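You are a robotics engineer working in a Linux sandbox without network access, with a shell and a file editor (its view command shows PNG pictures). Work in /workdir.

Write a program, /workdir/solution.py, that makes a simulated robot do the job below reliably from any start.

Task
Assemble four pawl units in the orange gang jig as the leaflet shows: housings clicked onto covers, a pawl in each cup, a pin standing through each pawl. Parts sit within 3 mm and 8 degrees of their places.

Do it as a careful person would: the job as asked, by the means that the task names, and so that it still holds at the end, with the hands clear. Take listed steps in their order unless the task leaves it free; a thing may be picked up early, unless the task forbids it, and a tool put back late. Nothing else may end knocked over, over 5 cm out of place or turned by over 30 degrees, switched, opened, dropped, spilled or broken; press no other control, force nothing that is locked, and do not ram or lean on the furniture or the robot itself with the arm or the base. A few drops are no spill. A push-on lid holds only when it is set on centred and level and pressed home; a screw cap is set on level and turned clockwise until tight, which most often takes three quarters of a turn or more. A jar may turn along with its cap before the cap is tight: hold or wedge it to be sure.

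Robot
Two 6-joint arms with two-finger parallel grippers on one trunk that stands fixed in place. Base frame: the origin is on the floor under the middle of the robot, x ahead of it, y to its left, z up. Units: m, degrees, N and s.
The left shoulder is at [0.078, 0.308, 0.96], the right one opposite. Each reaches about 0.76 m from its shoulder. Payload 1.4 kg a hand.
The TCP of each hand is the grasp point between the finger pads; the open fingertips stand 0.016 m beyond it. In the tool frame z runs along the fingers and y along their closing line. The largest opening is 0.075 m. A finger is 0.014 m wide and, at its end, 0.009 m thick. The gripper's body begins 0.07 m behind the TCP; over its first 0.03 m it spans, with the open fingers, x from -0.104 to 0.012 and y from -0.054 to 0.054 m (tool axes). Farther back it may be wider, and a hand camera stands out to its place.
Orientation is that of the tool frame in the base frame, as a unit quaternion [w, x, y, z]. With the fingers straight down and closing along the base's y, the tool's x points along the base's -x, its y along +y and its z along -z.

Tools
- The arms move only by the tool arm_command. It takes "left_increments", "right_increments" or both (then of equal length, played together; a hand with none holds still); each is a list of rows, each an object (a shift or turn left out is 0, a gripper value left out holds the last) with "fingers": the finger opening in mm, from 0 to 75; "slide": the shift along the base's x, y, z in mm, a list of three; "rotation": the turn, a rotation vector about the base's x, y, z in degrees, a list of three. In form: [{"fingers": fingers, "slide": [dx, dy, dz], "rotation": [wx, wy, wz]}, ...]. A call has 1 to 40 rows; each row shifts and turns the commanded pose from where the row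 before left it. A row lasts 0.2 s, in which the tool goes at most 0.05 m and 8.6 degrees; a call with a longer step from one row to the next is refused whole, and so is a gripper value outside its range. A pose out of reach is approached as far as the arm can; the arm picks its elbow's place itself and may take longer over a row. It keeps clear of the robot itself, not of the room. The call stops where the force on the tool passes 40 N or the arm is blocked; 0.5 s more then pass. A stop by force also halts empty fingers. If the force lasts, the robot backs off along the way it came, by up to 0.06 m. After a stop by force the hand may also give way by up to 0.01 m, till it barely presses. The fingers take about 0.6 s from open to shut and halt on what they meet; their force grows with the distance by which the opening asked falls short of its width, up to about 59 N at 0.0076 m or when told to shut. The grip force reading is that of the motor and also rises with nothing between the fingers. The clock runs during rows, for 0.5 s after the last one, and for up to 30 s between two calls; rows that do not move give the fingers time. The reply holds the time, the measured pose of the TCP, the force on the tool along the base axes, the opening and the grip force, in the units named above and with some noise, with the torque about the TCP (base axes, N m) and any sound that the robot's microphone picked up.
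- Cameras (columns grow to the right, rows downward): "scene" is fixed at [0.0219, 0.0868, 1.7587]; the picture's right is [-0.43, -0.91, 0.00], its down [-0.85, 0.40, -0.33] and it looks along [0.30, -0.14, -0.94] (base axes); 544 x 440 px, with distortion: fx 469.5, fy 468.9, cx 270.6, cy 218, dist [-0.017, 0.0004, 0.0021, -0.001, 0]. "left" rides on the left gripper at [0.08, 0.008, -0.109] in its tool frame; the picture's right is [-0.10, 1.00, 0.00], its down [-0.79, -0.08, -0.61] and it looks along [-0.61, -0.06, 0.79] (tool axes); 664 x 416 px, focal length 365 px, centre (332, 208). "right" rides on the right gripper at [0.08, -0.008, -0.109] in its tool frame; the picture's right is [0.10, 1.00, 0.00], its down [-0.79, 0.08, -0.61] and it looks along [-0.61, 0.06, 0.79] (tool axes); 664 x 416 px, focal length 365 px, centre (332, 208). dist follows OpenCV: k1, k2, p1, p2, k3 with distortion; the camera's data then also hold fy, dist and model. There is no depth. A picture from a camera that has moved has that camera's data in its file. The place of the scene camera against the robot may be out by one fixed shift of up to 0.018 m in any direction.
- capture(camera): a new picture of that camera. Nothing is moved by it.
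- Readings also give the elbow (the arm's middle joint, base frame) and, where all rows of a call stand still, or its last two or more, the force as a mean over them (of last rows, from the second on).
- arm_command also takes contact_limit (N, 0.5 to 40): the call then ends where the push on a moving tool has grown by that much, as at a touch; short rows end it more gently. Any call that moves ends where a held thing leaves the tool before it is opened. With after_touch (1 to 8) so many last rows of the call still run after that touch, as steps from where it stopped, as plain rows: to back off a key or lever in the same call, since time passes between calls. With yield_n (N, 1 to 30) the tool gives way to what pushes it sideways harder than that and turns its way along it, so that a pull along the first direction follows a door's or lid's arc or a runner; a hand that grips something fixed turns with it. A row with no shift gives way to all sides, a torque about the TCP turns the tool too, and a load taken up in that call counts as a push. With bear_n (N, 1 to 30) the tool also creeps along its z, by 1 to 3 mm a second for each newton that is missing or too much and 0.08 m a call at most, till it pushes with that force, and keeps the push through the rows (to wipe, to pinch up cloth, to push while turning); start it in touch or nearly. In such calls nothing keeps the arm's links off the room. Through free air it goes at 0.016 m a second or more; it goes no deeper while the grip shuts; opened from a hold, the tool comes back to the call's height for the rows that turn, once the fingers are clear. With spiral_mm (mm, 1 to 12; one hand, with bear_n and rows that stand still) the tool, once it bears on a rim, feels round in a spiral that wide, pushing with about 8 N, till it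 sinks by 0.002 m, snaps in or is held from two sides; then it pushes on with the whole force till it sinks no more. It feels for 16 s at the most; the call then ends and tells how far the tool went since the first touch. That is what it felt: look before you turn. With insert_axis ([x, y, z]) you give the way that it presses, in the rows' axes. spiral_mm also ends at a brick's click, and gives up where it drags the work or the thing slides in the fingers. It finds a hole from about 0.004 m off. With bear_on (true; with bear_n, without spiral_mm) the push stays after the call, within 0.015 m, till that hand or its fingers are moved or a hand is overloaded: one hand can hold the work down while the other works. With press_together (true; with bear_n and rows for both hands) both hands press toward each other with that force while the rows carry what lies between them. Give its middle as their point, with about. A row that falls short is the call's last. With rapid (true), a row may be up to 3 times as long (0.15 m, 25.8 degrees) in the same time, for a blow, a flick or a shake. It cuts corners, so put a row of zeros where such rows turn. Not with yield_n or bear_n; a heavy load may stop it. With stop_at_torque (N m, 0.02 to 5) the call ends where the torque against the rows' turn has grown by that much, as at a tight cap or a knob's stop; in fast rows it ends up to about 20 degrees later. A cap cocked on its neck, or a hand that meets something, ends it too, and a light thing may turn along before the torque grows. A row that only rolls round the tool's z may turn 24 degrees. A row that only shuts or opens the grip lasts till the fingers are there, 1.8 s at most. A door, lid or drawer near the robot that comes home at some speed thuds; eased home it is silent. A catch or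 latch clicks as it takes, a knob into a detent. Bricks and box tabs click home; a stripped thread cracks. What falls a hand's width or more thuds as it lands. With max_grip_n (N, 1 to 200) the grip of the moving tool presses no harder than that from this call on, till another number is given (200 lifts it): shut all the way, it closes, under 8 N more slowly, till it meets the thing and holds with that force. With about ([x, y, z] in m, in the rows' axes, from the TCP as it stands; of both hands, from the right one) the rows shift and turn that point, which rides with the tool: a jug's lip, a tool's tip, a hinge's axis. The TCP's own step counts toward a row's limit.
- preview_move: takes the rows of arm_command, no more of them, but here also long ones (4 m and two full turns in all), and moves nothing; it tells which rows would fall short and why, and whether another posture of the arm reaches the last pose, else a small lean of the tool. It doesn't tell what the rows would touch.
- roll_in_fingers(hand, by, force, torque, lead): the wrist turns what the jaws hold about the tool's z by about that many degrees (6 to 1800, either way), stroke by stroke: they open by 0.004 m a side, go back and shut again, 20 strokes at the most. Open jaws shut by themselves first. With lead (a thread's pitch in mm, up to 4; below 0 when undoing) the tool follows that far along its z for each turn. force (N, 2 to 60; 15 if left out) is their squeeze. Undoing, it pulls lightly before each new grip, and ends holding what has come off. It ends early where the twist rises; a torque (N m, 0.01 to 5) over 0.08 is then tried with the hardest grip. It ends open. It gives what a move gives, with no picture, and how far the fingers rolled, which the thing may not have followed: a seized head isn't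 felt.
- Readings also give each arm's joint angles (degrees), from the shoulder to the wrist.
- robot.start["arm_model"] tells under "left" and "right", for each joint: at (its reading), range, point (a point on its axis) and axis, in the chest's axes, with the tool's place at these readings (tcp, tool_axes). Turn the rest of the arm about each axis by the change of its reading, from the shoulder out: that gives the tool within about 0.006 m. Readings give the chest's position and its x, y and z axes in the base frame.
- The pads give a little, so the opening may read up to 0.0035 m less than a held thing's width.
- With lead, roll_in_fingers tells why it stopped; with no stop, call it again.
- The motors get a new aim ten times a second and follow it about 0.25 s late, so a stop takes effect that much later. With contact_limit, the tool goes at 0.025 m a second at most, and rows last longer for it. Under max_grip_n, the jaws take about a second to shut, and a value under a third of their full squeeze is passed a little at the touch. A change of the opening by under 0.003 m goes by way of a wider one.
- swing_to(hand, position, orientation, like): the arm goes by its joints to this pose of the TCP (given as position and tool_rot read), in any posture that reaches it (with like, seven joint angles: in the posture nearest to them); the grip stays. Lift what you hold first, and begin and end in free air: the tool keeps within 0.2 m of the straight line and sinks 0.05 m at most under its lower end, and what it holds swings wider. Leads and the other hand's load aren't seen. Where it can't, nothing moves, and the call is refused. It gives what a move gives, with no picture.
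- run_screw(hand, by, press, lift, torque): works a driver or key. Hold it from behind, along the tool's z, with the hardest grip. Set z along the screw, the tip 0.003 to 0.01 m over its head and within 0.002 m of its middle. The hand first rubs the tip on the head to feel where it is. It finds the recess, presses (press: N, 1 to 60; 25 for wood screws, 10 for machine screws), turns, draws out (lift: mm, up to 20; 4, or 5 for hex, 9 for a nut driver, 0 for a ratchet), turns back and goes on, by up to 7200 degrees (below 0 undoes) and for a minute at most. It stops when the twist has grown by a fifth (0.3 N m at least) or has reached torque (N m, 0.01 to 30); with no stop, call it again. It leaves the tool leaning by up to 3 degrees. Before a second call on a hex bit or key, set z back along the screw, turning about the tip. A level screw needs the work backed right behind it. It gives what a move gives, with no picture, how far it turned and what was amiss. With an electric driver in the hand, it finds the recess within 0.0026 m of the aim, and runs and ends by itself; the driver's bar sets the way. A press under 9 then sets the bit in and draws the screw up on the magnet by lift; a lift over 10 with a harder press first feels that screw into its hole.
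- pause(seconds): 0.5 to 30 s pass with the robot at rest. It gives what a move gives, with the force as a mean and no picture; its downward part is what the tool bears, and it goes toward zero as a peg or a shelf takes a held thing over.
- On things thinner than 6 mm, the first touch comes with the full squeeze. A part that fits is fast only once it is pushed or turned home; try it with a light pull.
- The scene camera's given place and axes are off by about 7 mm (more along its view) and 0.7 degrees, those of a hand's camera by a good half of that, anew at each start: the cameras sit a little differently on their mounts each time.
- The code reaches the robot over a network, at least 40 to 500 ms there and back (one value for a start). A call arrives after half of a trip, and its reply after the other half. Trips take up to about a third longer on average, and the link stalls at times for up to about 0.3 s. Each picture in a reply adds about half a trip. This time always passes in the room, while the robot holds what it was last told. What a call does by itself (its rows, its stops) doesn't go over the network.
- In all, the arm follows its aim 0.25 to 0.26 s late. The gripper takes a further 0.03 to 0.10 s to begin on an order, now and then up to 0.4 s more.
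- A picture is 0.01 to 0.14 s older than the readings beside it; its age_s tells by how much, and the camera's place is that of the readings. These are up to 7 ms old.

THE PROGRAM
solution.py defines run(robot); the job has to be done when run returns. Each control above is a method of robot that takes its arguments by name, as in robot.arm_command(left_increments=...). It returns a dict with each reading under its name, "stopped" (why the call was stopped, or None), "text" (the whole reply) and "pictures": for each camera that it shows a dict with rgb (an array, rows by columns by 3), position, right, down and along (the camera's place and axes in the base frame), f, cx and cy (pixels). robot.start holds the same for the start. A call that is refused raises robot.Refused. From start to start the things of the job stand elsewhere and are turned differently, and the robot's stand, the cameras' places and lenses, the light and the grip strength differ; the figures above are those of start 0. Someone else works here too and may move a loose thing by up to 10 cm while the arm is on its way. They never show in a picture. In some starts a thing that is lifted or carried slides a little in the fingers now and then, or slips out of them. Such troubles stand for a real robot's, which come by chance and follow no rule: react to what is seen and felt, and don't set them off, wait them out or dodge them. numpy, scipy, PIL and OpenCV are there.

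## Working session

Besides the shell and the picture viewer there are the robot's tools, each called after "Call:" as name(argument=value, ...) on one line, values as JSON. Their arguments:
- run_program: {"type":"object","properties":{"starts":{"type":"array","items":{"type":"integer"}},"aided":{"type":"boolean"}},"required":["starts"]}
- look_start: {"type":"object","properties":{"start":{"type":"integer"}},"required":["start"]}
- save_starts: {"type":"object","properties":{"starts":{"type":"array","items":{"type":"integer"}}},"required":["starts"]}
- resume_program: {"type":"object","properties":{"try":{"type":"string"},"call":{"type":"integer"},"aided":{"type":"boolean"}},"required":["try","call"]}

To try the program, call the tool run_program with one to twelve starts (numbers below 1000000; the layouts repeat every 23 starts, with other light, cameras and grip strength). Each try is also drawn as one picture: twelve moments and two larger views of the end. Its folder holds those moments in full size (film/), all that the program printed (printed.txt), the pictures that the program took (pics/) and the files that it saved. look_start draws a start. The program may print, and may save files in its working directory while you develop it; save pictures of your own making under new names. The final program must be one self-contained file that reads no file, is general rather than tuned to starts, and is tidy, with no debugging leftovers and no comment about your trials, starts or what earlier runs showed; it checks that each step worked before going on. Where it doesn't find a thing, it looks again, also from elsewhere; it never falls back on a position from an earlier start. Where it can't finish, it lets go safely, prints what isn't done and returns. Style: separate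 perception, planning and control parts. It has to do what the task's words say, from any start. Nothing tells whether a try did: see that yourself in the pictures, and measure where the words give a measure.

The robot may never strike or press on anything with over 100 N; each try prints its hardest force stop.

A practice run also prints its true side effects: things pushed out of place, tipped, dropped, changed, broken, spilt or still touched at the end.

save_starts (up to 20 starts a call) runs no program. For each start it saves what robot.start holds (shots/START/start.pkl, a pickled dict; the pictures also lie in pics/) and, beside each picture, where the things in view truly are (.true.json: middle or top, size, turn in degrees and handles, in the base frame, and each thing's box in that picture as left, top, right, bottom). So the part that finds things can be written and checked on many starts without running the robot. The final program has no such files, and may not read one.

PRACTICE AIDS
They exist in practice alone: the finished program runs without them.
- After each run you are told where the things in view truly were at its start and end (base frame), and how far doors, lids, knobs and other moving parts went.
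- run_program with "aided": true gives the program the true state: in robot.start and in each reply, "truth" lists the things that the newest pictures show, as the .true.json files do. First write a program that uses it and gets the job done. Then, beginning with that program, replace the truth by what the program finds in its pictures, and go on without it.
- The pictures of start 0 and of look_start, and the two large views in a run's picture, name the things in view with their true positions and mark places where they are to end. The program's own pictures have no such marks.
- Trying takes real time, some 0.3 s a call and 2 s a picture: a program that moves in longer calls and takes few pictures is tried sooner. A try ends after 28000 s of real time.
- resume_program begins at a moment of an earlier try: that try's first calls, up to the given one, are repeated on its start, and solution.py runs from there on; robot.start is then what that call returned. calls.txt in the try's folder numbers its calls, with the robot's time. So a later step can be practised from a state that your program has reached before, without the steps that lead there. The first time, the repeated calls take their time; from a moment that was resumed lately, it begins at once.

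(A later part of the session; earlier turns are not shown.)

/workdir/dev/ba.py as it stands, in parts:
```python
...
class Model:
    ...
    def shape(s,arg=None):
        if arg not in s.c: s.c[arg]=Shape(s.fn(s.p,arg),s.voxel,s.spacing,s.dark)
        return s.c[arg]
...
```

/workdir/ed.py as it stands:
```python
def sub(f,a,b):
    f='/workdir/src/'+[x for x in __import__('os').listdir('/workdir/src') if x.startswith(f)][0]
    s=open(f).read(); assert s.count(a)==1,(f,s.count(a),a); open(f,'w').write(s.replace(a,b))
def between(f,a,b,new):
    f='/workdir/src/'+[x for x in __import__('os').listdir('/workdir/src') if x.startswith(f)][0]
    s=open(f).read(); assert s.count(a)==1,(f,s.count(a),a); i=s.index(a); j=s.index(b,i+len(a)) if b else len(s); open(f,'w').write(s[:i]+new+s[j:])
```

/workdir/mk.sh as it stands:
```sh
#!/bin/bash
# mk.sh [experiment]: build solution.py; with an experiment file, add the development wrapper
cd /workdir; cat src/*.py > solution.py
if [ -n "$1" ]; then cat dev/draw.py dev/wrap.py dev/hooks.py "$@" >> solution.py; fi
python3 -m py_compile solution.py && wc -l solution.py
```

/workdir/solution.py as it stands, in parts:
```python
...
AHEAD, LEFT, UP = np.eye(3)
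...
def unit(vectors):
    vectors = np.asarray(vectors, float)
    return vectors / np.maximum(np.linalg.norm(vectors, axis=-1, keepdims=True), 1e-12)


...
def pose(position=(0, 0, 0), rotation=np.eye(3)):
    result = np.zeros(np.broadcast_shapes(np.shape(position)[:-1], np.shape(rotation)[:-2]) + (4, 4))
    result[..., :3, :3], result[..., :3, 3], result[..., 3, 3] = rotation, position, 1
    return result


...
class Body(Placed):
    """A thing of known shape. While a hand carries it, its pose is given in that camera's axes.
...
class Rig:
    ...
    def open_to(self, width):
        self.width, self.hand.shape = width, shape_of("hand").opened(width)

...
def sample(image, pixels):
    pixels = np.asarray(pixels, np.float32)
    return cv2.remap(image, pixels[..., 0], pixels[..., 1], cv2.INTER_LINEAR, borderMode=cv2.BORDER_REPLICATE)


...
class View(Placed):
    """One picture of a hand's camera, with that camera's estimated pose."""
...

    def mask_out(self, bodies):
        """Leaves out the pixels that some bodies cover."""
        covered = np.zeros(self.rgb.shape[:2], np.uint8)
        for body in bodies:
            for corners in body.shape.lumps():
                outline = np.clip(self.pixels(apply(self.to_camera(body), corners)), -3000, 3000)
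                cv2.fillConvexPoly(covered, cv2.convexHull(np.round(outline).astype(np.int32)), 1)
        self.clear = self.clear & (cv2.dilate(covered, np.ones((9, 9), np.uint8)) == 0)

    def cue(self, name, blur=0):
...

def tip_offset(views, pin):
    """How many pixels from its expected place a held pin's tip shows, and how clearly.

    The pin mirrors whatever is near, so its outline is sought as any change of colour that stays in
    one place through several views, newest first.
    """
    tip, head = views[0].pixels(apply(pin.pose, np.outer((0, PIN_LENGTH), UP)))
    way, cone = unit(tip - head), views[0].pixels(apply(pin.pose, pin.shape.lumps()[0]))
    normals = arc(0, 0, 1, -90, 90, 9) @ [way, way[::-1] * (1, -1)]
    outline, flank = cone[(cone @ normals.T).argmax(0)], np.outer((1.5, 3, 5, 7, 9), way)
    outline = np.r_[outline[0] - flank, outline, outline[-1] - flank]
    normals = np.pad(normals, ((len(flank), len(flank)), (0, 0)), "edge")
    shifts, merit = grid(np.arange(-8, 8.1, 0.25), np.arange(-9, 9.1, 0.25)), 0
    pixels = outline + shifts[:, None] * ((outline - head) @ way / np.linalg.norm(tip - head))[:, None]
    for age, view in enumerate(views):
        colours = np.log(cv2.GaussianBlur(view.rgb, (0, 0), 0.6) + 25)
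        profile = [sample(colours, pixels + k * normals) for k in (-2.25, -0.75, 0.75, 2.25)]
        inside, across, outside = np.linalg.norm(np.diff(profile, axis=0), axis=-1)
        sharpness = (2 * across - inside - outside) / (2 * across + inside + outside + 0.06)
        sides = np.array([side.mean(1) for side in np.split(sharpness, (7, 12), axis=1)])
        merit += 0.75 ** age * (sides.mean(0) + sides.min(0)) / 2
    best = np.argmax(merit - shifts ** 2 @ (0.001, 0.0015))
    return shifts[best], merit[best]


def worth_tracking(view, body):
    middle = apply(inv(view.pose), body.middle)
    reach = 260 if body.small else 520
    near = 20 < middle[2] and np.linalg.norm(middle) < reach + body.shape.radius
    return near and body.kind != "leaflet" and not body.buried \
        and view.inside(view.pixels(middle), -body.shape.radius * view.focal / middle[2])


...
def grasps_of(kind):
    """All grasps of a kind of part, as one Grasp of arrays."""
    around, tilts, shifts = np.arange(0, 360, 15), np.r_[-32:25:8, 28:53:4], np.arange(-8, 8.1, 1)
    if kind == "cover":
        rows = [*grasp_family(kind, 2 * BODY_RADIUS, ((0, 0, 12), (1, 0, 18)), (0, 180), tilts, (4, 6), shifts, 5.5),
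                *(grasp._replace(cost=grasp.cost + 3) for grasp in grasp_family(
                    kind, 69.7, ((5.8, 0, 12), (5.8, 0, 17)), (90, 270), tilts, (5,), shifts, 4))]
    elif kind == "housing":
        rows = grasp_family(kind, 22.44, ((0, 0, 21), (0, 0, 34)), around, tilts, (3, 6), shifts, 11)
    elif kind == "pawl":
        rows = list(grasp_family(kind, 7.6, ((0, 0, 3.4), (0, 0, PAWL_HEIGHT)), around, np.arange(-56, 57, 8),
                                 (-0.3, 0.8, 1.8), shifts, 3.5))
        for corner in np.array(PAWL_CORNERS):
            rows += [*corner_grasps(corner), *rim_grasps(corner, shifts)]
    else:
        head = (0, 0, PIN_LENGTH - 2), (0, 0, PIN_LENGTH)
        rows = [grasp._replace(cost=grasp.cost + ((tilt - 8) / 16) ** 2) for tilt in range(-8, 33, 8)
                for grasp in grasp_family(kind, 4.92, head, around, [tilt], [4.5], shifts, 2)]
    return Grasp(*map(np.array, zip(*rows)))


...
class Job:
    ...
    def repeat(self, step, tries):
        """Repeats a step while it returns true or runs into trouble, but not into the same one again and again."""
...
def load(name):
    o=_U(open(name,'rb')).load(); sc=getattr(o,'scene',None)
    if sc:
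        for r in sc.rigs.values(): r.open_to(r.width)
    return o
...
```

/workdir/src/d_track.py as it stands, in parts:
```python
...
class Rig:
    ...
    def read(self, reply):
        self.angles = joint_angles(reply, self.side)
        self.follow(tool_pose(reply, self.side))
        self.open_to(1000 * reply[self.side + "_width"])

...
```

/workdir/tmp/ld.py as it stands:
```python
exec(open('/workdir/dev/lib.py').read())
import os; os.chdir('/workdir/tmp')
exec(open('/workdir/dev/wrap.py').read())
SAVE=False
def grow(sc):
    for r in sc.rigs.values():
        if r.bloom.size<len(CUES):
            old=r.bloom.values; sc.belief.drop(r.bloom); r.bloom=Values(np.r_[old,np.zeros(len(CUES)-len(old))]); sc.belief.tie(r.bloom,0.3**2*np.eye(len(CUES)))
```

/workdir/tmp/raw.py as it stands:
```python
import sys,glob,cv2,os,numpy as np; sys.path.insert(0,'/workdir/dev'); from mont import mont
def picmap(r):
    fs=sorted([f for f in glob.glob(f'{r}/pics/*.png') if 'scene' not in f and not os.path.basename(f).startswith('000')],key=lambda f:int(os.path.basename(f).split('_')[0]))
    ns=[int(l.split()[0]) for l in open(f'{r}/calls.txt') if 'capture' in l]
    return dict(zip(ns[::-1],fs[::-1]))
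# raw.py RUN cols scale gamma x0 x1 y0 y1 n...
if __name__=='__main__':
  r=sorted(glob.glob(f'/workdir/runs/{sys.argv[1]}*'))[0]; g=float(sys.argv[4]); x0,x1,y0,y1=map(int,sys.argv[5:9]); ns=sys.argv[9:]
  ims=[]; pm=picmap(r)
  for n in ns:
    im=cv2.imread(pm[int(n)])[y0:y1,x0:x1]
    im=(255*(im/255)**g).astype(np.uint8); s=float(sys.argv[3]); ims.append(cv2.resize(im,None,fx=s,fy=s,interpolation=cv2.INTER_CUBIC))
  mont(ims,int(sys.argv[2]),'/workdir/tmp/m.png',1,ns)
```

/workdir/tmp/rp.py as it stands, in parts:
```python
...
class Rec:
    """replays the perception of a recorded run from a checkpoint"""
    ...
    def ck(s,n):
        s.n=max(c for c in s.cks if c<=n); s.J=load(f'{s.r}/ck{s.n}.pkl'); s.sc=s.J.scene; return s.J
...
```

```bash
cd /workdir; sed -n '720,850p' runs/044_start116/log.txt | grep "tip\|DOWN\|REST\|creep False" | cut -c1-120 | awk '!/tip/ || NR%3==0'; python3 tmp/raw.py 044_start116 6 4 0.8 295 370 95 175 699 702 706 710 727 741 765 778 797 817 823 1075 1085 1094 1097 1100 1102 1116
```

```text
[843 1582s] tip [0.2 1.8] 0.59 - [0. 0. 0.] foot [-6.5  0.6 36.2] sd [1.5 1.5 0.9]
[843 1582s] DOWN [-0.1 -0.7  0. ] yaw 0.1 tilt 1.0 inhand [-6.5  0.6 36.2] w 3.5
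[843 1582s] REST [ 1.5 -1.2  3. ] -> [ 1.5 -1.2  3. ]
[845 1588s] tip [0.2 1.8] 0.58 - [0. 0. 0.] foot [-6.5  0.6 36.2] sd [1.5 1.5 0.9]
[856 1612s] creep False n 11 from [0.3 0.1 9.9] to [0.3 0.6 7.3]
[857 1612s] DOWN [ 0.9 -0.1  7.4] yaw 0.0 tilt 0.9 inhand [-6.5  0.6 36.2] w 3.5
[857 1612s] REST [ 2.2 -0.4  0. ] -> [ 2.2 -0.4  0. ]
[868 1636s] tip [0.2 1.8] 0.57 - [0. 0. 0.] foot [-6.5  0.6 36.2] sd [1.7 1.6 0.9]
[885 1673s] creep False n 12 from [0.6 0.3 8.6] to [1.4 0.3 7.3]
[886 1673s] tip [0.2 1.8] 0.59 - [0. 0. 0.] foot [-6.5  0.6 36.1] sd [1.8 1.7 1. ]
[886 1673s] DOWN [ 1.6 -0.7  7.5] yaw -0.5 tilt 1.9 inhand [-6.5  0.6 36.1] w 3.5
[886 1673s] REST [ 1.5  0.3 -0. ] -> [ 1.5  0.3 -0. ]
[888 1679s] tip [0.2 1.8] 0.57 - [0. 0. 0.] foot [-6.5  0.6 36.1] sd [1.8 1.8 1. ]
[899 1704s] creep False n 6 from [ 0.1 -0.3  8.2] to [ 0.4 -0.4  7.4]
[900 1704s] DOWN [ 0.3 -0.5  7.6] yaw -0.9 tilt 2.5 inhand [-6.5  0.6 36.1] w 3.5
[900 1704s] REST [ 1.3 -1.3  0.1] -> [ 1.3 -1.3  0. ]
[906 1720s] tip [0.2 1.8] 0.58 - [0. 0. 0.] foot [-6.5  0.6 36. ] sd [2.  2.  1.1]
[924 1757s] creep False n 8 from [-0.2 -0.2  8.1] to [0.5 0.9 7.4]
[925 1757s] DOWN [1.1 0.3 7.6] yaw -0.6 tilt 2.4 inhand [-6.5  0.6 36. ] w 3.5
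[925 1757s] REST [ 2.2  0.9 -0.1] -> [ 2.2  0.9 -0. ]
[945 1799s] tip [2.5 7.8] 0.48 - [0. 0. 0.] foot [-6.5  0.6 36. ] sd [2.1 2.1 1.1]
[969 1846s] tip [2.5 7.8] 0.44 - [0. 0. 0.] foot [-6.5  0.6 36. ] sd [2.2 2.2 1.1]
[969 1846s] DOWN [-0.6 -1.  -1.1] yaw -0.2 tilt 0.9 inhand [-6.5  0.6 36. ] w 3.8
[969 1846s] REST [ 1.1 -2.   1.7] -> [ 0.8 -1.9  0.2]
[974 1857s] tip [2.5 7.8] 0.39 - [0. 0. 0.] foot [-6.6  0.6 36.4] sd [2.2 2.2 1.1]
[988 1886s] creep False n 14 from [0.3 0.1 9.4] to [ 1.4 -0.4  3.8]
[989 1886s] DOWN [ 1.3 -1.5  3.9] yaw -0.2 tilt 1.2 inhand [-6.6  0.6 36.4] w 3.8
[989 1886s] REST [ 4.  -1.7 -4.9] -> [ 4.  -1.7 -4.9]
[1012 1931s] tip [2.5 7.8] 0.33 - [0. 0. 0.] foot [-6.6  0.6 36.4] sd [2.3 2.3 1.2]
[1030 1969s] tip [2.5 7.8] 0.35 - [0. 0. 0.] foot [-6.7  0.6 36.3] sd [2.4 2.3 1.2]
[1053 2016s] creep False n 14 from [-0.1  0.1  8.3] to [2.1 0.1 3.8]
[1054 2016s] DOWN [ 2.1 -1.3  4. ] yaw 0.0 tilt 1.3 inhand [-6.7  0.6 36.1] w 3.8
[1054 2016s] REST [-0.   0.7  5.7] -> [-0.   0.7  5.7]
[1068 2045s] tip [2.2 7.2] 0.4 - [0. 0. 0.] foot [-6.7  0.6 36. ] sd [2.5 2.5 1.2]
```

View /workdir/tmp/m.png

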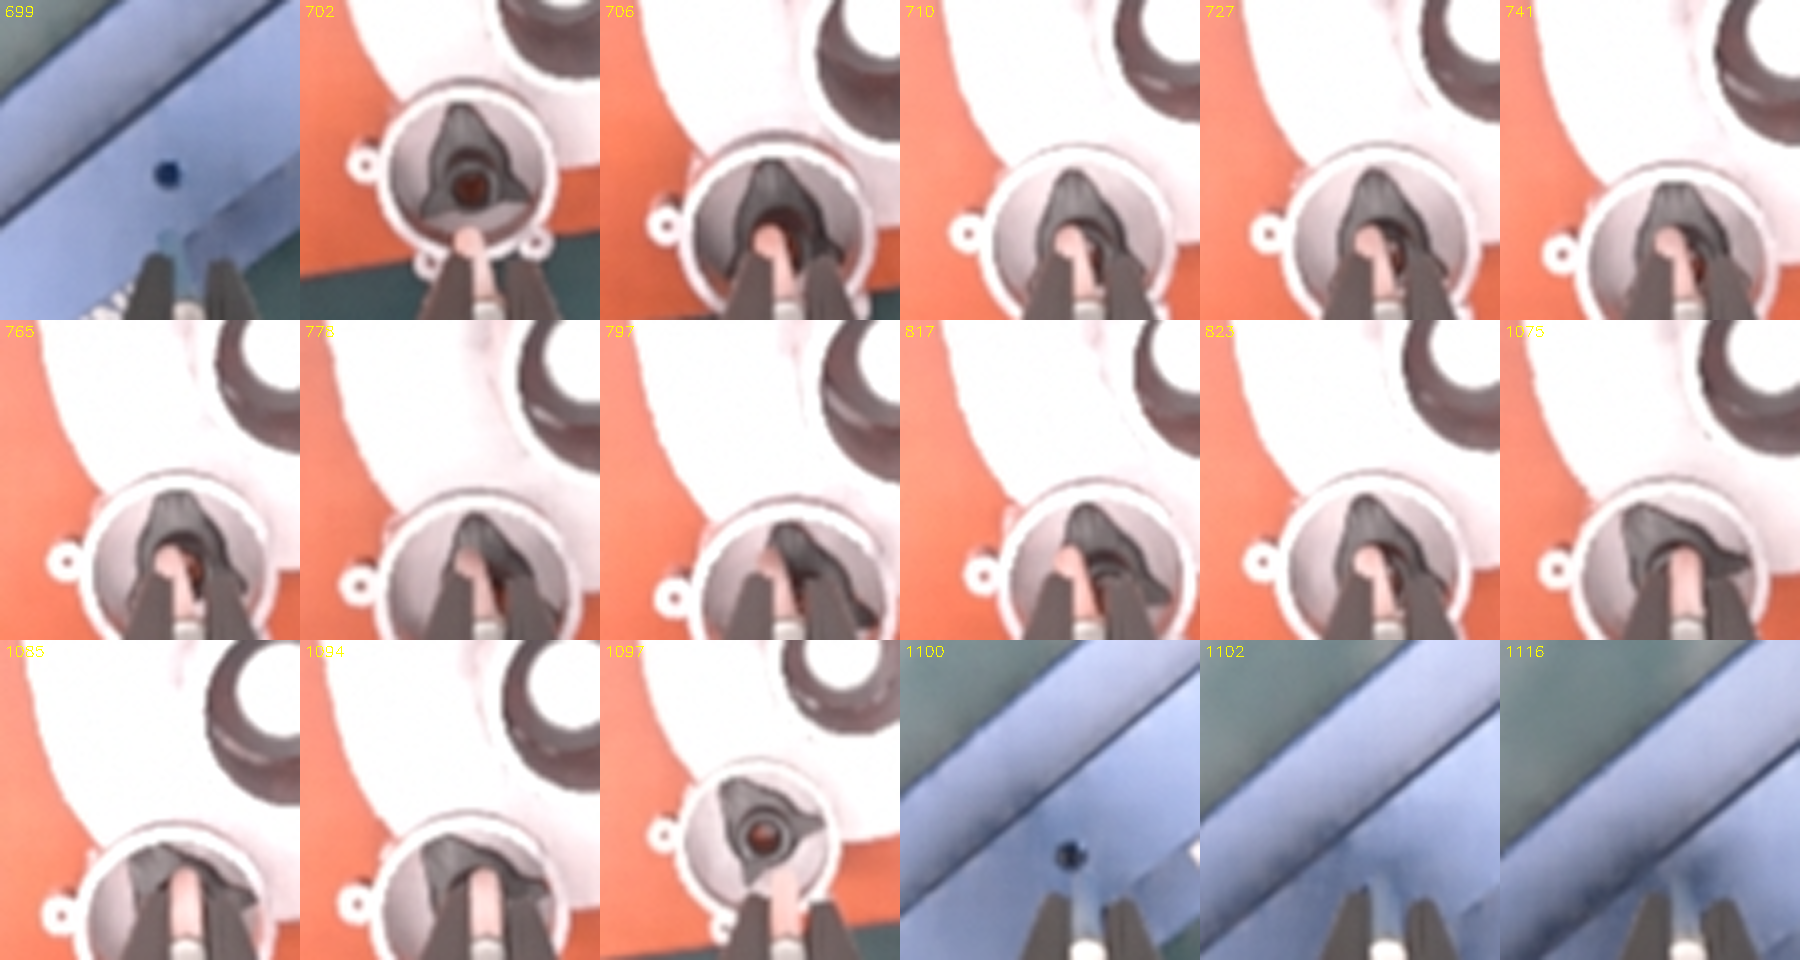

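```bash
cd /workdir; cat > tmp/t116.py <<'EOF'
exec(open('/workdir/tmp/rp.py').read())
R=Rec('044_start116'); print([c for c in R.cks if 600<c<1250])
J=R.ck(699); print(R.n); sc=J.scene
EOF
export OMP_NUM_THREADS=1 OPENBLAS_NUM_THREADS=1; python3 tmp/t116.py; cat cr.py | head -20; python3 cr.py 044_start116 5 3 590 740 190 350 699 702 704 706 710 741 778 797 1075 1102
```

```text
[681, 1175, 1202, 1243]
681
import sys,glob,cv2; sys.path.insert(0,'dev'); from mont import mont
# cr.py RUN cols scale x0 x1 y0 y1 n...   (crop of overlays, in picture pixels)
r=sorted(glob.glob(f'runs/{sys.argv[1]}*'))[0]; x0,x1,y0,y1=[2*int(a) for a in sys.argv[4:8]]; ns=sys.argv[8:]
mont([cv2.imread(f'{r}/ov/{int(n):04d}.jpg')[y0:y1,x0:x1] for n in ns],int(sys.argv[2]),'tmp/m.png',float(sys.argv[3]),ns)
```

View /workdir/tmp/m.png

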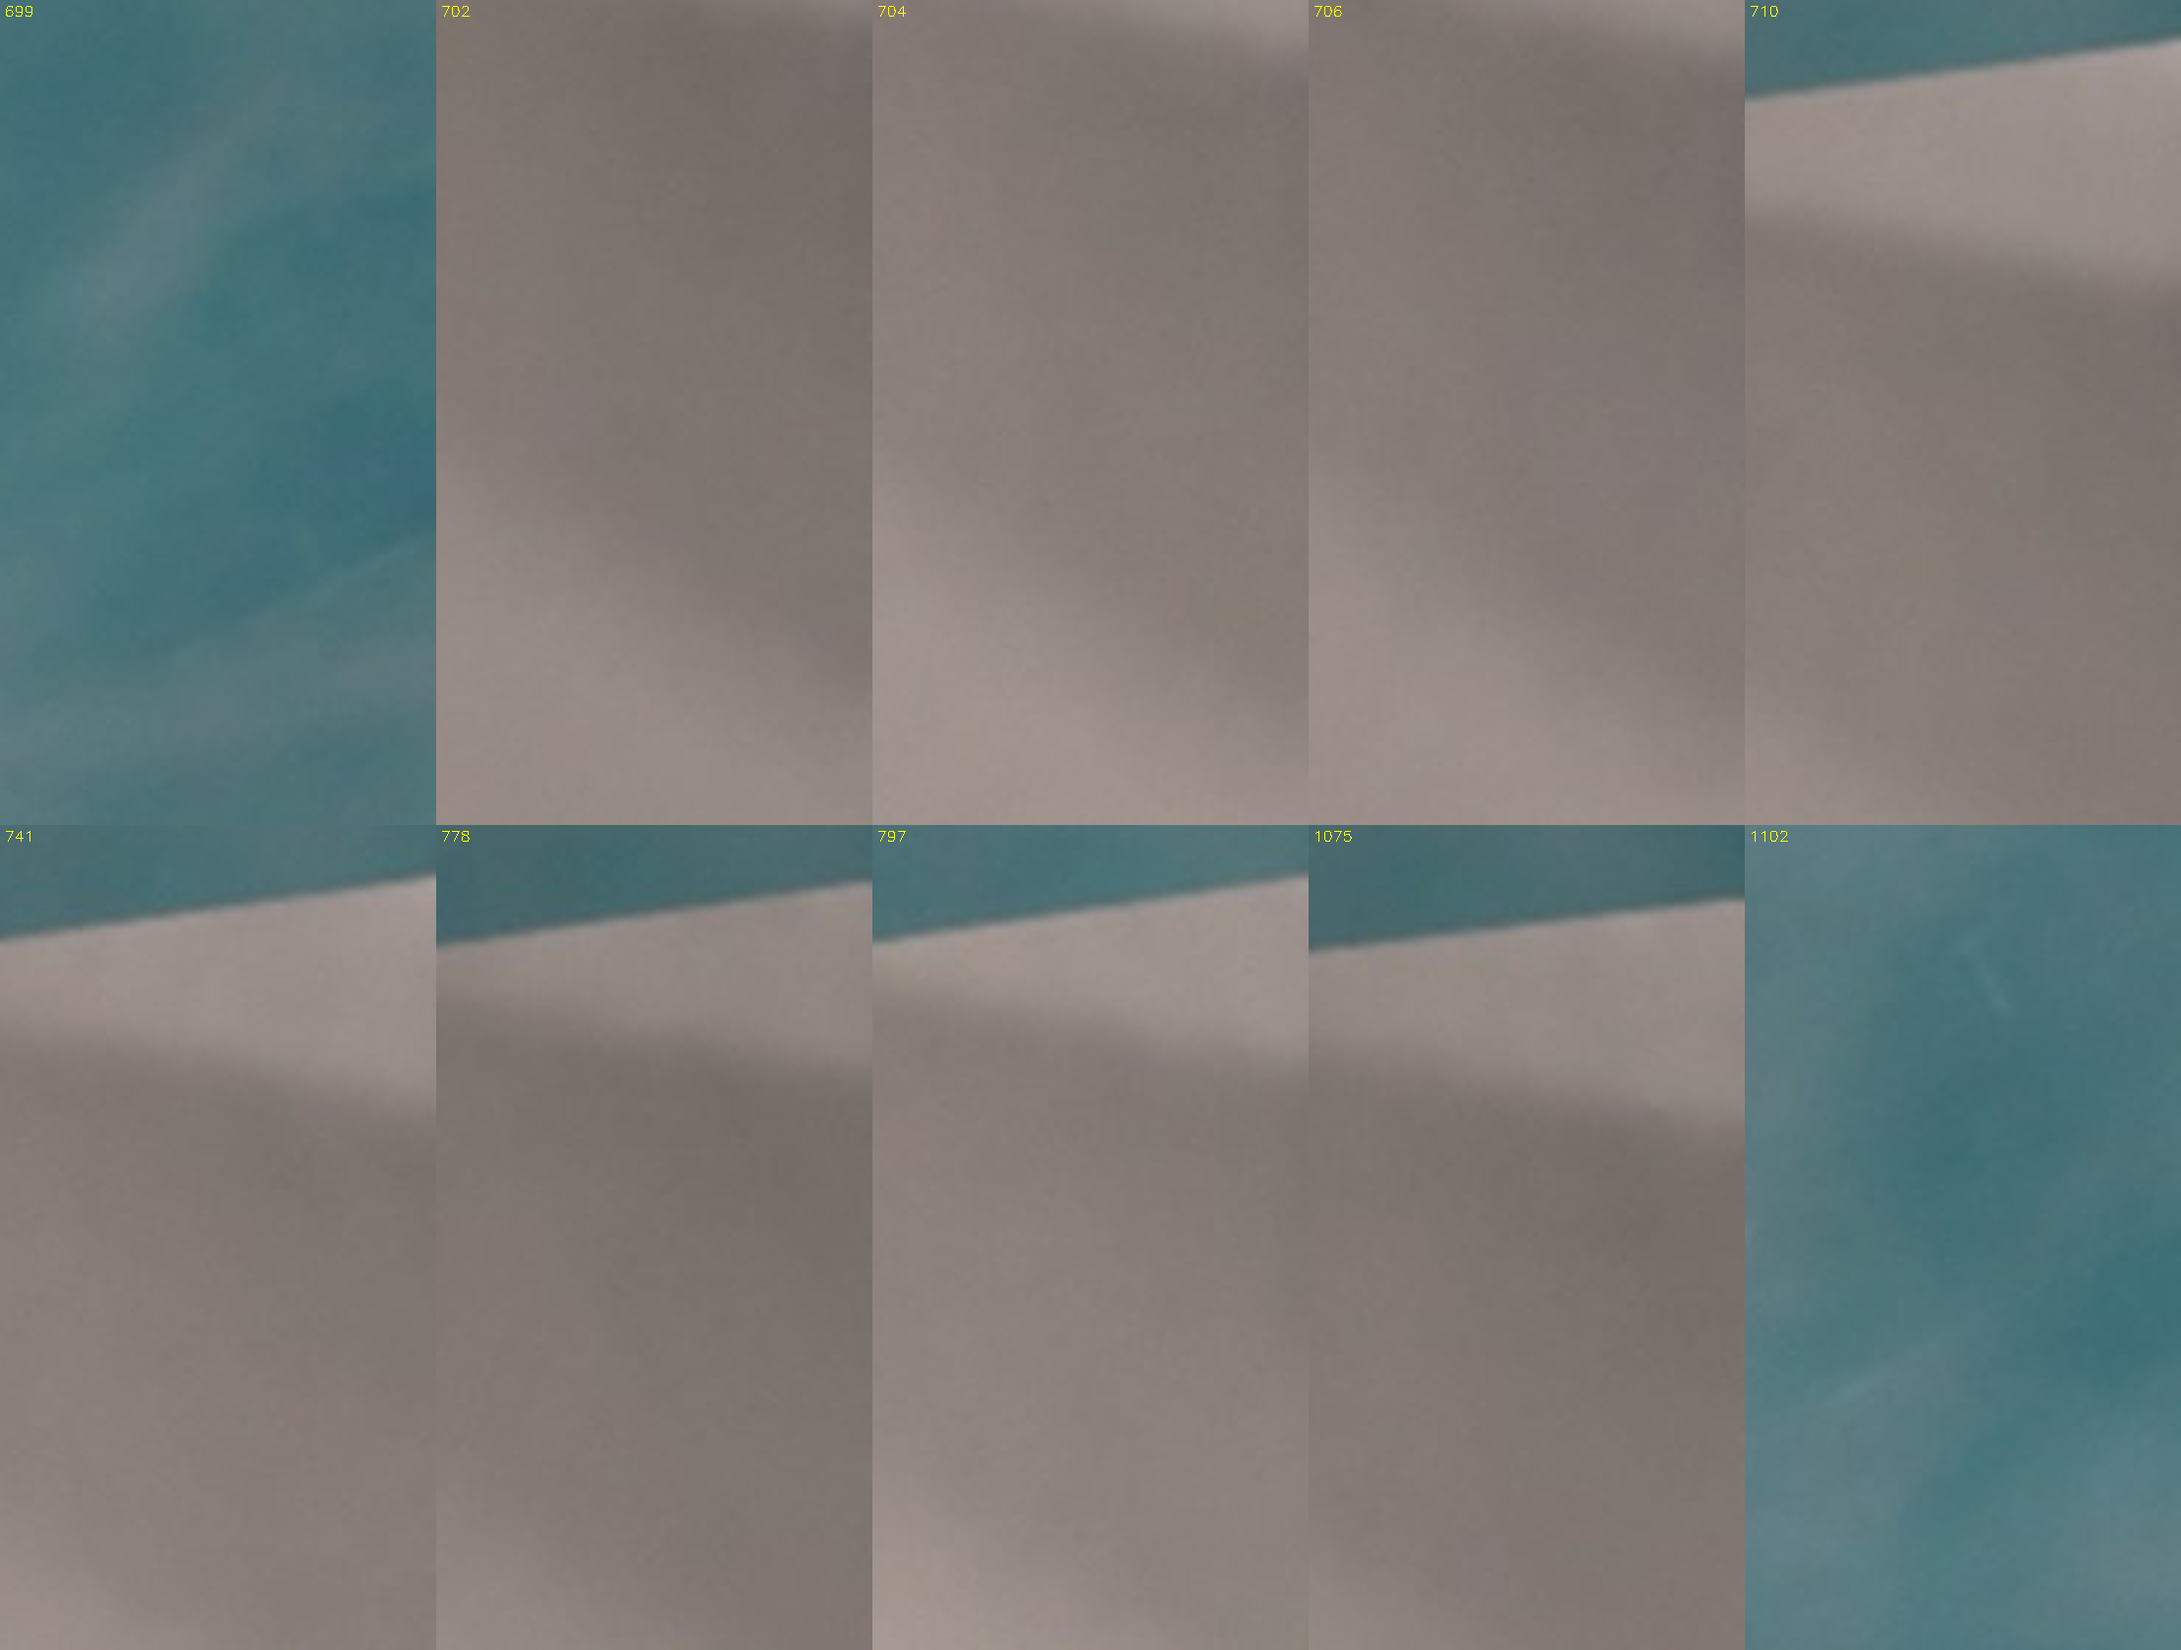

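```bash
cd /workdir; python3 cr.py 044_start116 5 2.6 310 370 120 185 699 702 704 706 710 741 778 797 1075 1102
```

```text
(no output)
```

View /workdir/tmp/m.png

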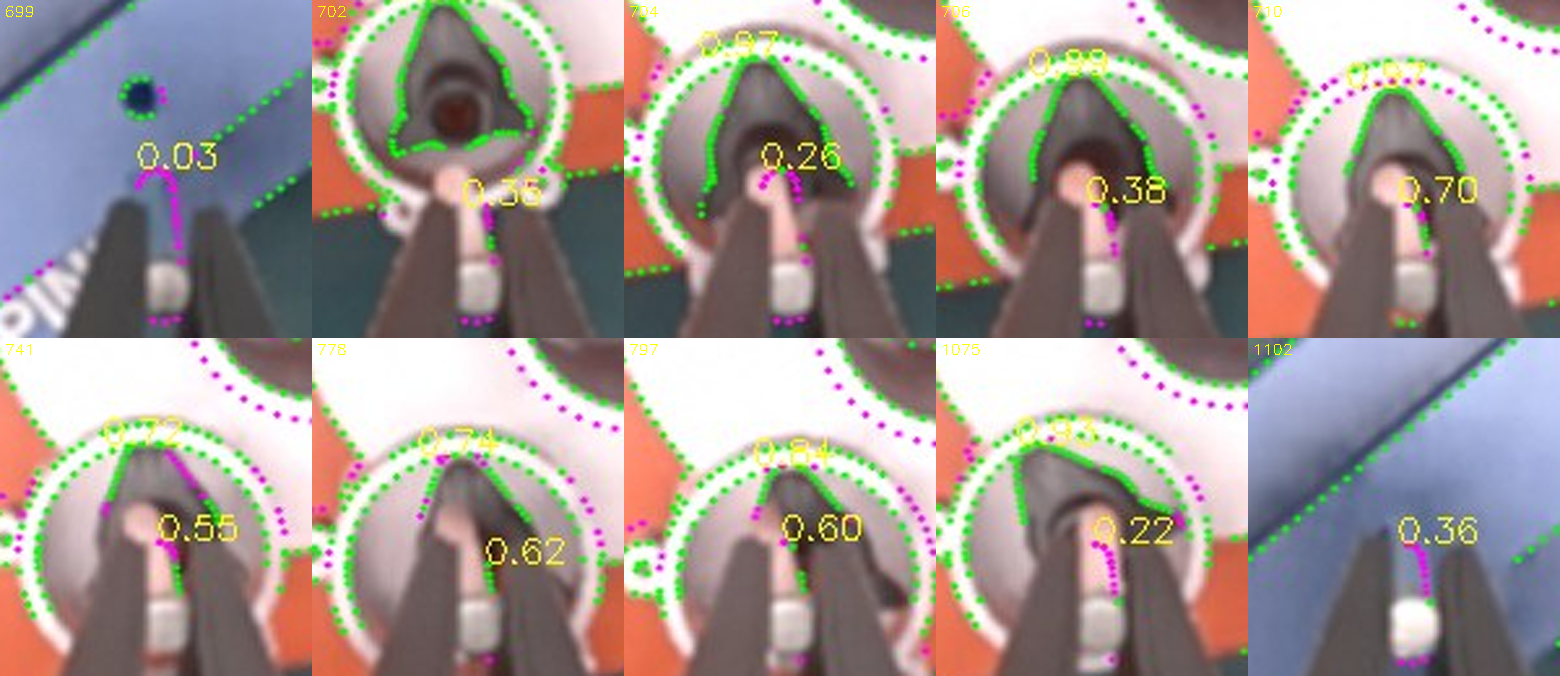

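```bash
cd /workdir; grep -l "tip_offset\|track_tip" tmp/*.py dev/*.py | xargs ls -lt | head -5; grep -n "track_tip" -B1 -A12 dev/hooks.py; sed -n '625,644p' runs/044_start116/log.txt | cut -c1-150; for r in runs/04[0134]_start*; do echo $r $(grep -A8 "PICKED pin" $r/log.txt | grep " tip " | awk '{for(i=1;i<=NF;i++) if($i=="foot") print $(i+1) $(i+2)}' | sed 's/\[//' | awk -F'[ ]' '{printf "%.0f\n", $1}' | uniq | tr '\n' ' ') downs $(awk '/PICKED pin/{if(n)printf "%d ",c; n=1;c=0} /DOWN/{c++} END{print c}' $r/log.txt); done
```

```text
-rw-r--r-- 1 agent agent 4296 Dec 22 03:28 dev/hooks.py
-rw-r--r-- 1 agent agent 1871 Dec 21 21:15 tmp/p8.py
45-def _tipb(s,v): return tip_offset([v]+v.rig.sightings[:4],v.rig.held),foot_of(v.rig)
46:hook(Scene,'track_tip',lambda b,r,s,v:log('tip',b[0][0].round(1),round(float(b[0][1]),2),'used' if v.rig.held in v.scores else '-',(foot_of(v.rig)-b[1]).round(1),'foot',foot_of(v.rig).round(1),'sd',np.sqrt(np.diag(s.belief.of(v.rig.held))[:3]).round(1)),_tipb)
47-def _rel(s,sup): return (inv(sup.pose)@s.views[-1].pose@s.views[-1].rig.held.pose)[:3,3].round(1)
48-hook(Scene,'rest_tip',lambda b,r,s,sup,lv:log('REST',b,'->',_rel(s,sup)),lambda s,sup,lv:_rel(s,sup))
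[681 1348s] GRIP pin [ 587.9 -169.7    7.3] yaw 0.5 tilt 1.1 right True w 5 tip [ 0.4 -0.4 19.5] roll 0 goal [354.5  37.7  41. ] yaw 30.4 tilt 0.2 lea
[682 1356s] fingers 12.9 12.6 jitter [0.6 0.6 0.5]
[683 1358s] move r [460.3  46.2 115. ] by 18.8 err [ 0.21  0.27 -2.8 ] rot [-0.2   0.2   0.05] F [-2.0, -1.8, -0.5] w 12.6
[684 1367s] move r [ 586.  -168.2   90. ] by 249.7 err [1.6  0.14 3.75] rot [ 0.23 -0.37  0.06] F [-2.7, 0.0, 0.2] w 12.6
[685 1369s] move r [ 586.  -168.1   75.9] by 17.9 err [ 1.12 -0.2   0.95] rot [ 0.11 -0.25 -0.  ] F [0.6, 0.6, 0.4] w 12.6
[686 1369s] look right 0.4s shift [1.85 0.17] han0.89/688 rac0.77/1334 pin0.57/43 pin0.33/47
[687 1372s] move r [ 586.1 -168.1   55.9] by 22.7 err [-0.26  0.89 -0.56] rot [ 0.17 -0.23  0.04] F [-1.1, 0.3, 0.7] w 12.6
[688 1372s] look right 0.4s shift [1.33 0.19] han0.83/694 rac0.78/1406 pin0.46/56 pin0.48/56
[689 1375s] move r [ 586.2 -168.    46.9] by 9.5 err [ 0.14  0.29 -0.19] rot [ 0.08 -0.23  0.2 ] F [0.8, 0.3, 1.2] w 12.6
[690 1375s] look right 0.3s shift [0.64 0.16] han0.81/694 rac0.79/1393 pin0.58/55 pin0.49/60
[694 1380s] creep True n 4 from [0.6 0.1 3.3] to [-0.9 -0.4 -0.8]
[695 1380s] look right 0.4s shift [0.41 0.13] han0.76/695 rac0.78/1399 pin0.54/58 pin0.33/62
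[696 1383s] fingers 0 3.5 jitter [-0.3 -0.   0.2]
[697 1383s] tip [0.5 3.5] 0.21 - [0. 0. 0.] foot [-2.6 -0.  35.1] sd [1.  0.9 1. ]
[697 1383s] look right 0.2s shift [1.58 0.21] rac0.78/1465 pin0.48/56
[697 1383s] GRIPPED w 3.5 [-0.2  0.   0.2  0.   0.  -0.3]
[698 1386s] move r [ 585.7 -168.5   75.6] by 32.0 err [-0.13 -0.01  0.27] rot [0.01 0.13 0.03] F [-0.6, 0.5, -0.4] w 3.5
[699 1386s] tip [ 4.5 -0.5] 0.16 - [0. 0. 0.] foot [-3.1 -0.  36.4] sd [0.8 0.8 0.4]
[699 1386s] look right 0.3s shift [1.41 0.18] rac0.79/1411 pin0.61/43
[699 1386s] PICKED pin w 3.5 inhand [-0.2  0.   0.1  0.   0.1 -0.3]
runs/040_start118 -0 0 3 4 9 13 downs 2 2 2 2
runs/040_start84 10 6 11 downs 2 2 2 2
runs/040_start86 1 3 4 10 downs 2 2 2 2
runs/040_start90 -0 1 0 4 6 downs 2 2 2 2
runs/040_start98 -0 3 7 8 downs 2 2 2 2
runs/040_start99 -1 -0 3 6 downs 2 2 2 3
runs/041_start102 0 -1 2 3 6 downs 2 2 2 2
runs/041_start103 1 4 9 downs 2 2 9
runs/041_start115 4 downs 2 2
runs/041_start117 3 4 3 downs 2 2 2 2
runs/041_start119 10 8 10 13 downs 2 2 2 2
runs/041_start133 11 7 10 11 downs 2 2 3 2
runs/043_start105 4 3 2 downs 2 2 2 2
runs/043_start106 3 7 downs 2 2 2 2
runs/043_start107 8 5 6 14 downs 2 2 2 2
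runs/043_start108 2 3 4 2 3 downs 2 2 2 2
runs/043_start109 0 3 2 9 downs 2 2 2 2
runs/043_start111 1 -0 5 10 downs 2 5 2 3
runs/044_start113 1 -0 0 4 -4 -3 downs 2 2 2 2
runs/044_start114 3 2 3 downs 2 2 2 2
runs/044_start116 9 10 -3 3 downs 2 2 15 6
runs/044_start120 9 10 9 6 10 downs 2 2 2 2
runs/044_start121 -1 4 2 5 downs 2 2 2 2
runs/044_start122 0 -1 3 6 downs 2 2 2 2
runs/044_start125 0 1 4 3 7 downs 2 2 2 0
runs/044_start126 2 4 3 4 10 downs 2 2 2 2
```

```bash
cd /workdir; cp solution.py tmp/sol044.py; cat > tmp/e201.py <<'EOF'
from ed import *
sub('d_', '''    def mask_out(self, bodies):
        """Leaves out the pixels that some bodies cover."""
        covered = np.zeros(self.rgb.shape[:2], np.uint8)
''', '''    def covered(self, bodies, margin):
        """A mask of the pixels that some bodies cover, with a margin round them."""
        covered = np.zeros(self.rgb.shape[:2], np.uint8)
''')
sub('d_', '''        self.clear = self.clear & (cv2.dilate(covered, np.ones((9, 9), np.uint8)) == 0)
''', '''        return cv2.dilate(covered, np.ones((2 * margin + 1,) * 2, np.uint8))

    def mask_out(self, bodies):
        self.clear = self.clear & (self.covered(bodies, 4) == 0)
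''')
sub('e_', '''    one place through several views, newest first.
''', '''    one place through several views, newest first. The fingers' edges don't count.
''')
sub('e_', '''    for age, view in enumerate(views):
''', '''    free = sample(views[0].covered([views[0].rig.hand], 1), pixels) == 0
    groups = np.repeat(np.eye(3), (7, 5, 7), axis=0)
    for age, view in enumerate(views):
''')
sub('e_', '''        sides = np.array([side.mean(1) for side in np.split(sharpness, (7, 12), axis=1)])
        merit += 0.75 ** age * (sides.mean(0) + sides.min(0)) / 2
''', '''        sides = (free * sharpness) @ groups / np.maximum(free @ groups, 3)
        merit += 0.75 ** age * (sides.mean(1) + sides.min(1)) / 2
''')
sub('g_', "((tilt - 8) / 16) ** 2", "((tilt - 12) / 12) ** 2")
EOF
PYTHONPATH=. python3 tmp/e201.py; ./mk.sh; cat > tmp/t117.py <<'EOF'
exec(open('/workdir/tmp/rp.py').read())
src=open('/workdir/tmp/sol044.py').read(); a=src.index('def tip_offset'); b=src.index('def worth_tracking')
exec(src[a:b].replace('def tip_offset','def tip_old'))
for run in sys.argv[1:]:
    R=Rec(run); L=R.lines
    picks=[n for n,l in L if l.startswith('PICKED pin')]
    for p in picks:
        end=min([n for n,l in L if n>p and l.startswith('DOWN')]+[10**6])
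        J=load(f'{R.r}/ck{min([c for c in R.cks if c>p]+[R.cks[-1]])}.pkl')
        tips=[(n,l) for n,l in L if p<=n<end and l.startswith('tip')][:7]
        views=[]; out=[]; foot0=None
        for n,l in tips:
            side,pic=R.pic(n); rig=J.scene.rigs[side]; rig.open_to(R.w.get(p-1,3.5))
            g=[np.array(x.split(),float) for x in re.findall(r'\[([^\]]*)\]',l)]
            if foot0 is None: foot0=g[2]-g[1]
            foot=foot0
            head=np.array([0.5 if foot[0]<5 else 1.0,0,foot[2]-np.sqrt(max(25**2-(foot[0]-0.7)**2,1))])
            z=unit(head-foot); y=unit(np.cross(z,AHEAD)); pin=Body('pin',rig.hand.pose@pose(foot,np.c_[np.cross(y,z),y,z]),side)
            views=[View(pic,rig)]+views[:4]
            o,m=tip_old(views,pin); o2,m2=tip_offset(views,pin)
            if len(views)>1: out.append(f"({o[0]:.1f},{o[1]:.1f}|{m:.2f} > {o2[0]:.1f},{o2[1]:.1f}|{m2:.2f})")
        print(run[4:],p,'x%.0f'%foot0[0],' '.join(out[:4]),flush=True)
EOF
export OMP_NUM_THREADS=1 OPENBLAS_NUM_THREADS=1; time (python3 tmp/t117.py 044_start116 044_start113 044_start114 044_start121 044_start122 > tmp/a.txt 2>&1 & python3 tmp/t117.py 043_start111 043_start109 043_start105 043_start108 044_start126 > tmp/b.txt 2>&1; wait); cat tmp/a.txt tmp/b.txt
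```

```text
2905 solution.py
start116 534 x9 (1.0,1.5|0.41 > 1.0,1.5|0.41) (1.0,0.5|0.51 > 1.0,0.5|0.51) (0.8,0.8|0.63 > 0.8,0.8|0.63) (0.8,0.8|0.78 > 0.8,0.8|0.78)
start116 619 x10 (-0.2,0.8|0.42 > -0.2,0.8|0.42) (-0.2,0.2|0.61 > -0.2,0.2|0.61) (-0.2,0.2|0.59 > -0.2,0.2|0.59) (0.0,-0.2|0.54 > 0.0,-0.2|0.54)
start116 699 x-3 (-2.8,-1.5|0.15 > -2.5,-0.8|0.46) (0.8,7.5|0.37 > -3.0,-1.5|0.61) (0.8,7.5|0.39 > -2.8,-1.5|0.74) (0.8,7.5|0.55 > -2.8,-1.5|0.85)
start116 1289 x6 (-1.2,7.2|0.49 > -1.2,7.2|0.49) (-1.2,6.5|0.64 > -1.2,6.5|0.64) (-1.0,6.5|0.82 > -1.0,6.5|0.82) (-1.0,6.5|0.86 > -1.0,6.5|0.86)
start113 489 x1 (4.8,-1.0|0.52 > 4.8,-1.0|0.52) (4.8,-1.0|0.62 > 4.8,-1.0|0.62) (4.8,-1.2|0.79 > 4.8,-1.2|0.79) (4.8,-1.2|0.89 > 4.8,-1.2|0.89)
start113 588 x-0 (1.0,-1.0|0.33 > 1.0,-1.0|0.33) (1.0,-0.8|0.58 > 1.0,-0.8|0.58) (1.0,-0.2|0.72 > 1.0,-0.2|0.72) (1.0,-0.5|0.95 > 1.0,-0.5|0.95)
start113 664 x4 (-1.2,0.2|0.51 > -1.2,0.2|0.51) (-1.0,-0.2|0.62 > -1.0,-0.2|0.62) (-0.8,-0.5|0.80 > -0.8,-0.5|0.80) (-0.8,-0.5|0.87 > -0.8,-0.5|0.87)
start113 745 x-4 (2.2,-0.5|0.23 > 2.0,-0.5|0.24) (2.0,-0.5|0.47 > 2.0,-0.5|0.54) (2.0,-0.5|0.73 > 2.0,-0.5|0.83)
start114 595 x3 (1.2,1.8|0.25 > 1.2,1.8|0.25) (1.0,1.2|0.66 > 1.0,1.2|0.66) (1.0,1.0|0.94 > 1.0,1.0|0.94)
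start114 653 x2 (0.2,0.8|0.84 > 0.2,0.8|0.84) (0.2,0.8|1.09 > 0.2,0.8|1.09) (0.2,0.8|1.28 > 0.2,0.8|1.28)
start114 741 x3 (-4.0,-0.2|0.59 > -4.0,-0.2|0.59) (-3.8,-0.5|0.92 > -3.8,-0.5|0.92) (-3.5,-0.5|1.12 > -3.5,-0.5|1.12) (-3.5,-0.5|1.29 > -3.5,-0.5|1.29)
start114 820 x4 (-0.2,0.8|0.87 > -0.2,0.8|0.87) (-0.2,0.8|1.09 > -0.2,0.8|1.09) (-0.2,0.8|1.25 > -0.2,0.8|1.25) (0.0,0.5|1.49 > 0.0,0.5|1.49)
start121 625 x-1 (-2.2,-0.2|0.51 > -2.2,-0.2|0.51) (-2.2,-0.2|0.80 > -2.2,-0.2|0.80) (-2.2,-0.5|1.04 > -2.2,-0.5|1.04) (-2.2,-0.5|1.22 > -2.2,-0.5|1.22)
start121 686 x4 (-4.0,-0.8|0.41 > -4.0,-0.8|0.41) (-4.0,-0.8|0.71 > -4.0,-0.8|0.71) (-4.0,-0.8|0.89 > -4.0,-0.8|0.89) (-4.2,-1.0|1.08 > -4.2,-1.0|1.08)
start121 749 x2 (2.8,0.8|0.53 > 2.8,0.8|0.53) (2.8,0.8|0.73 > 2.8,0.8|0.73) (2.8,0.5|0.95 > 2.8,0.5|0.95)
start121 820 x5 (-0.2,0.5|0.49 > -0.2,0.5|0.49) (-0.5,0.5|0.72 > -0.5,0.5|0.72) (-0.5,0.5|0.86 > -0.5,0.5|0.86) (-0.5,0.5|0.97 > -0.5,0.5|0.97)
start122 647 x-0 (-1.0,-1.0|0.67 > -1.0,-1.0|0.67) (-1.0,-1.2|1.06 > -1.0,-1.2|1.06) (-1.0,-1.2|1.29 > -1.0,-1.2|1.29)
start122 713 x-0 (1.0,0.5|0.68 > 1.0,0.5|0.69) (1.0,0.2|1.01 > 1.0,0.2|1.02) (1.0,0.2|1.28 > 1.0,0.2|1.29) (1.0,0.0|1.48 > 1.0,0.0|1.49)
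start122 783 x3 (-1.5,0.5|0.67 > -1.5,0.5|0.67) (-1.8,0.2|1.02 > -1.8,0.2|1.02) (-1.8,0.2|1.32 > -1.8,0.2|1.32) (-1.5,0.2|1.43 > -1.5,0.2|1.43)
start122 850 x6 (-3.8,0.2|0.91 > -3.8,0.2|0.91) (-3.8,0.2|1.18 > -3.8,0.2|1.18) (-3.8,0.2|1.32 > -3.8,0.2|1.32) (-3.8,0.0|1.48 > -3.8,0.0|1.48)
start111 553 x1 (3.5,-0.2|0.41 > 3.5,-0.2|0.41) (3.2,-0.2|0.56 > 3.2,-0.2|0.56) (3.5,0.2|0.78 > 3.5,0.2|0.78)
start111 635 x-0 (-3.5,-0.2|0.52 > -3.5,-0.2|0.52) (-3.5,-0.5|0.65 > -3.5,-0.5|0.65) (-3.8,-0.8|0.86 > -3.8,-0.8|0.86)
start111 931 x5 (-2.5,-0.2|0.43 > -2.5,-0.2|0.43) (-2.5,-0.2|0.63 > -2.5,-0.2|0.63) (-2.8,-0.5|0.80 > -2.8,-0.5|0.80)
start111 1028 x10 (0.5,-0.2|0.54 > 0.5,-0.2|0.54) (0.5,-0.2|0.71 > 0.5,-0.2|0.71) (0.5,0.0|0.77 > 0.5,0.0|0.77) (0.5,-0.2|0.83 > 0.5,-0.2|0.83)
start109 759 x0 (1.5,-0.2|0.35 > 1.5,-0.2|0.35) (1.5,-0.5|0.40 > 1.5,-0.5|0.40) (1.2,-0.5|0.49 > 1.2,-0.5|0.49) (1.2,-0.5|0.60 > 1.2,-0.5|0.60)
start109 847 x3 (-2.8,0.8|0.43 > -2.8,0.8|0.43) (-3.0,0.2|0.54 > -3.0,0.2|0.54) (-3.0,0.2|0.65 > -3.0,0.2|0.65)
start109 932 x3 (0.8,0.8|0.56 > 0.8,0.8|0.56) (0.5,0.8|0.66 > 0.5,0.8|0.66) (0.8,0.8|0.78 > 0.8,0.8|0.78)
start109 987 x10 (-0.8,0.2|0.43 > -0.8,0.2|0.43) (-0.8,0.0|0.48 > -0.8,0.0|0.48) (-0.8,-0.2|0.55 > -0.8,-0.2|0.55) (-0.8,-0.2|0.59 > -0.8,-0.2|0.59)
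start105 650 x4 (1.2,-0.2|0.33 > 1.2,-0.2|0.33) (0.8,-0.5|0.47 > 0.8,-0.5|0.47) (0.2,-1.8|0.68 > 0.2,-1.8|0.68)
start105 724 x4 (-1.0,0.0|0.86 > -1.0,0.0|0.86) (-0.8,0.0|1.05 > -0.8,0.0|1.05) (-0.8,0.0|1.20 > -0.8,0.0|1.20)
start105 793 x3 (-2.2,-0.2|0.62 > -2.2,-0.2|0.62) (-1.8,-0.5|0.84 > -1.8,-0.5|0.84) (-1.8,-0.5|1.20 > -1.8,-0.5|1.20)
start105 873 x2 (0.2,1.5|0.88 > 0.2,1.5|0.88) (0.2,1.5|0.96 > 0.2,1.5|0.96) (0.2,1.5|1.13 > 0.2,1.5|1.13) (0.2,1.2|1.18 > 0.2,1.2|1.18)
start108 497 x2 (-1.0,-1.2|0.32 > -1.0,-1.2|0.32) (-0.8,-1.2|0.45 > -0.8,-1.2|0.45) (-0.8,-1.8|0.61 > -0.8,-1.8|0.61) (-0.8,-1.8|0.74 > -0.8,-1.8|0.74)
start108 576 x4 (0.5,0.5|0.29 > 0.5,0.5|0.29) (0.2,0.0|0.49 > 0.2,0.0|0.49) (0.2,0.0|0.61 > 0.2,0.0|0.61) (0.2,-0.2|0.73 > 0.2,-0.2|0.73)
start108 653 x2 (0.2,1.5|0.38 > 0.2,1.5|0.38) (0.5,1.0|0.56 > 0.5,1.0|0.56) (0.5,0.8|0.69 > 0.5,0.8|0.69) (0.5,0.8|0.81 > 0.5,0.8|0.81)
start108 724 x3 (2.8,0.8|0.42 > 2.8,0.8|0.42) (2.5,0.0|0.49 > 2.5,0.0|0.49) (2.8,0.0|0.56 > 2.8,0.0|0.56) (2.8,-0.8|0.72 > 2.8,-0.8|0.72)
start126 561 x3 (-0.8,0.5|0.51 > -0.8,0.5|0.51) (-0.8,0.2|0.60 > -0.8,0.2|0.60) (-0.8,0.2|0.68 > -0.8,0.2|0.68) (-0.8,0.0|0.75 > -0.8,0.0|0.75)
start126 641 x4 (1.8,1.5|0.37 > 1.8,1.5|0.37) (1.8,1.0|0.55 > 1.8,1.0|0.55) (2.0,1.0|0.70 > 2.0,1.0|0.70) (1.8,1.0|0.79 > 1.8,1.0|0.79)
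start126 722 x4 (-2.2,0.5|0.35 > -2.2,0.5|0.35) (-2.2,0.0|0.47 > -2.2,0.0|0.47) (-2.0,-0.2|0.60 > -2.0,-0.2|0.60)
start126 776 x10 (3.0,1.2|0.39 > 3.0,1.2|0.39) (3.0,0.5|0.43 > 3.0,0.5|0.43) (2.8,0.2|0.50 > 2.8,0.2|0.50) (2.8,0.0|0.60 > 2.8,0.0|0.60)
real	0m32.130s
user	0m52.950s
sys	0m3.962s
```

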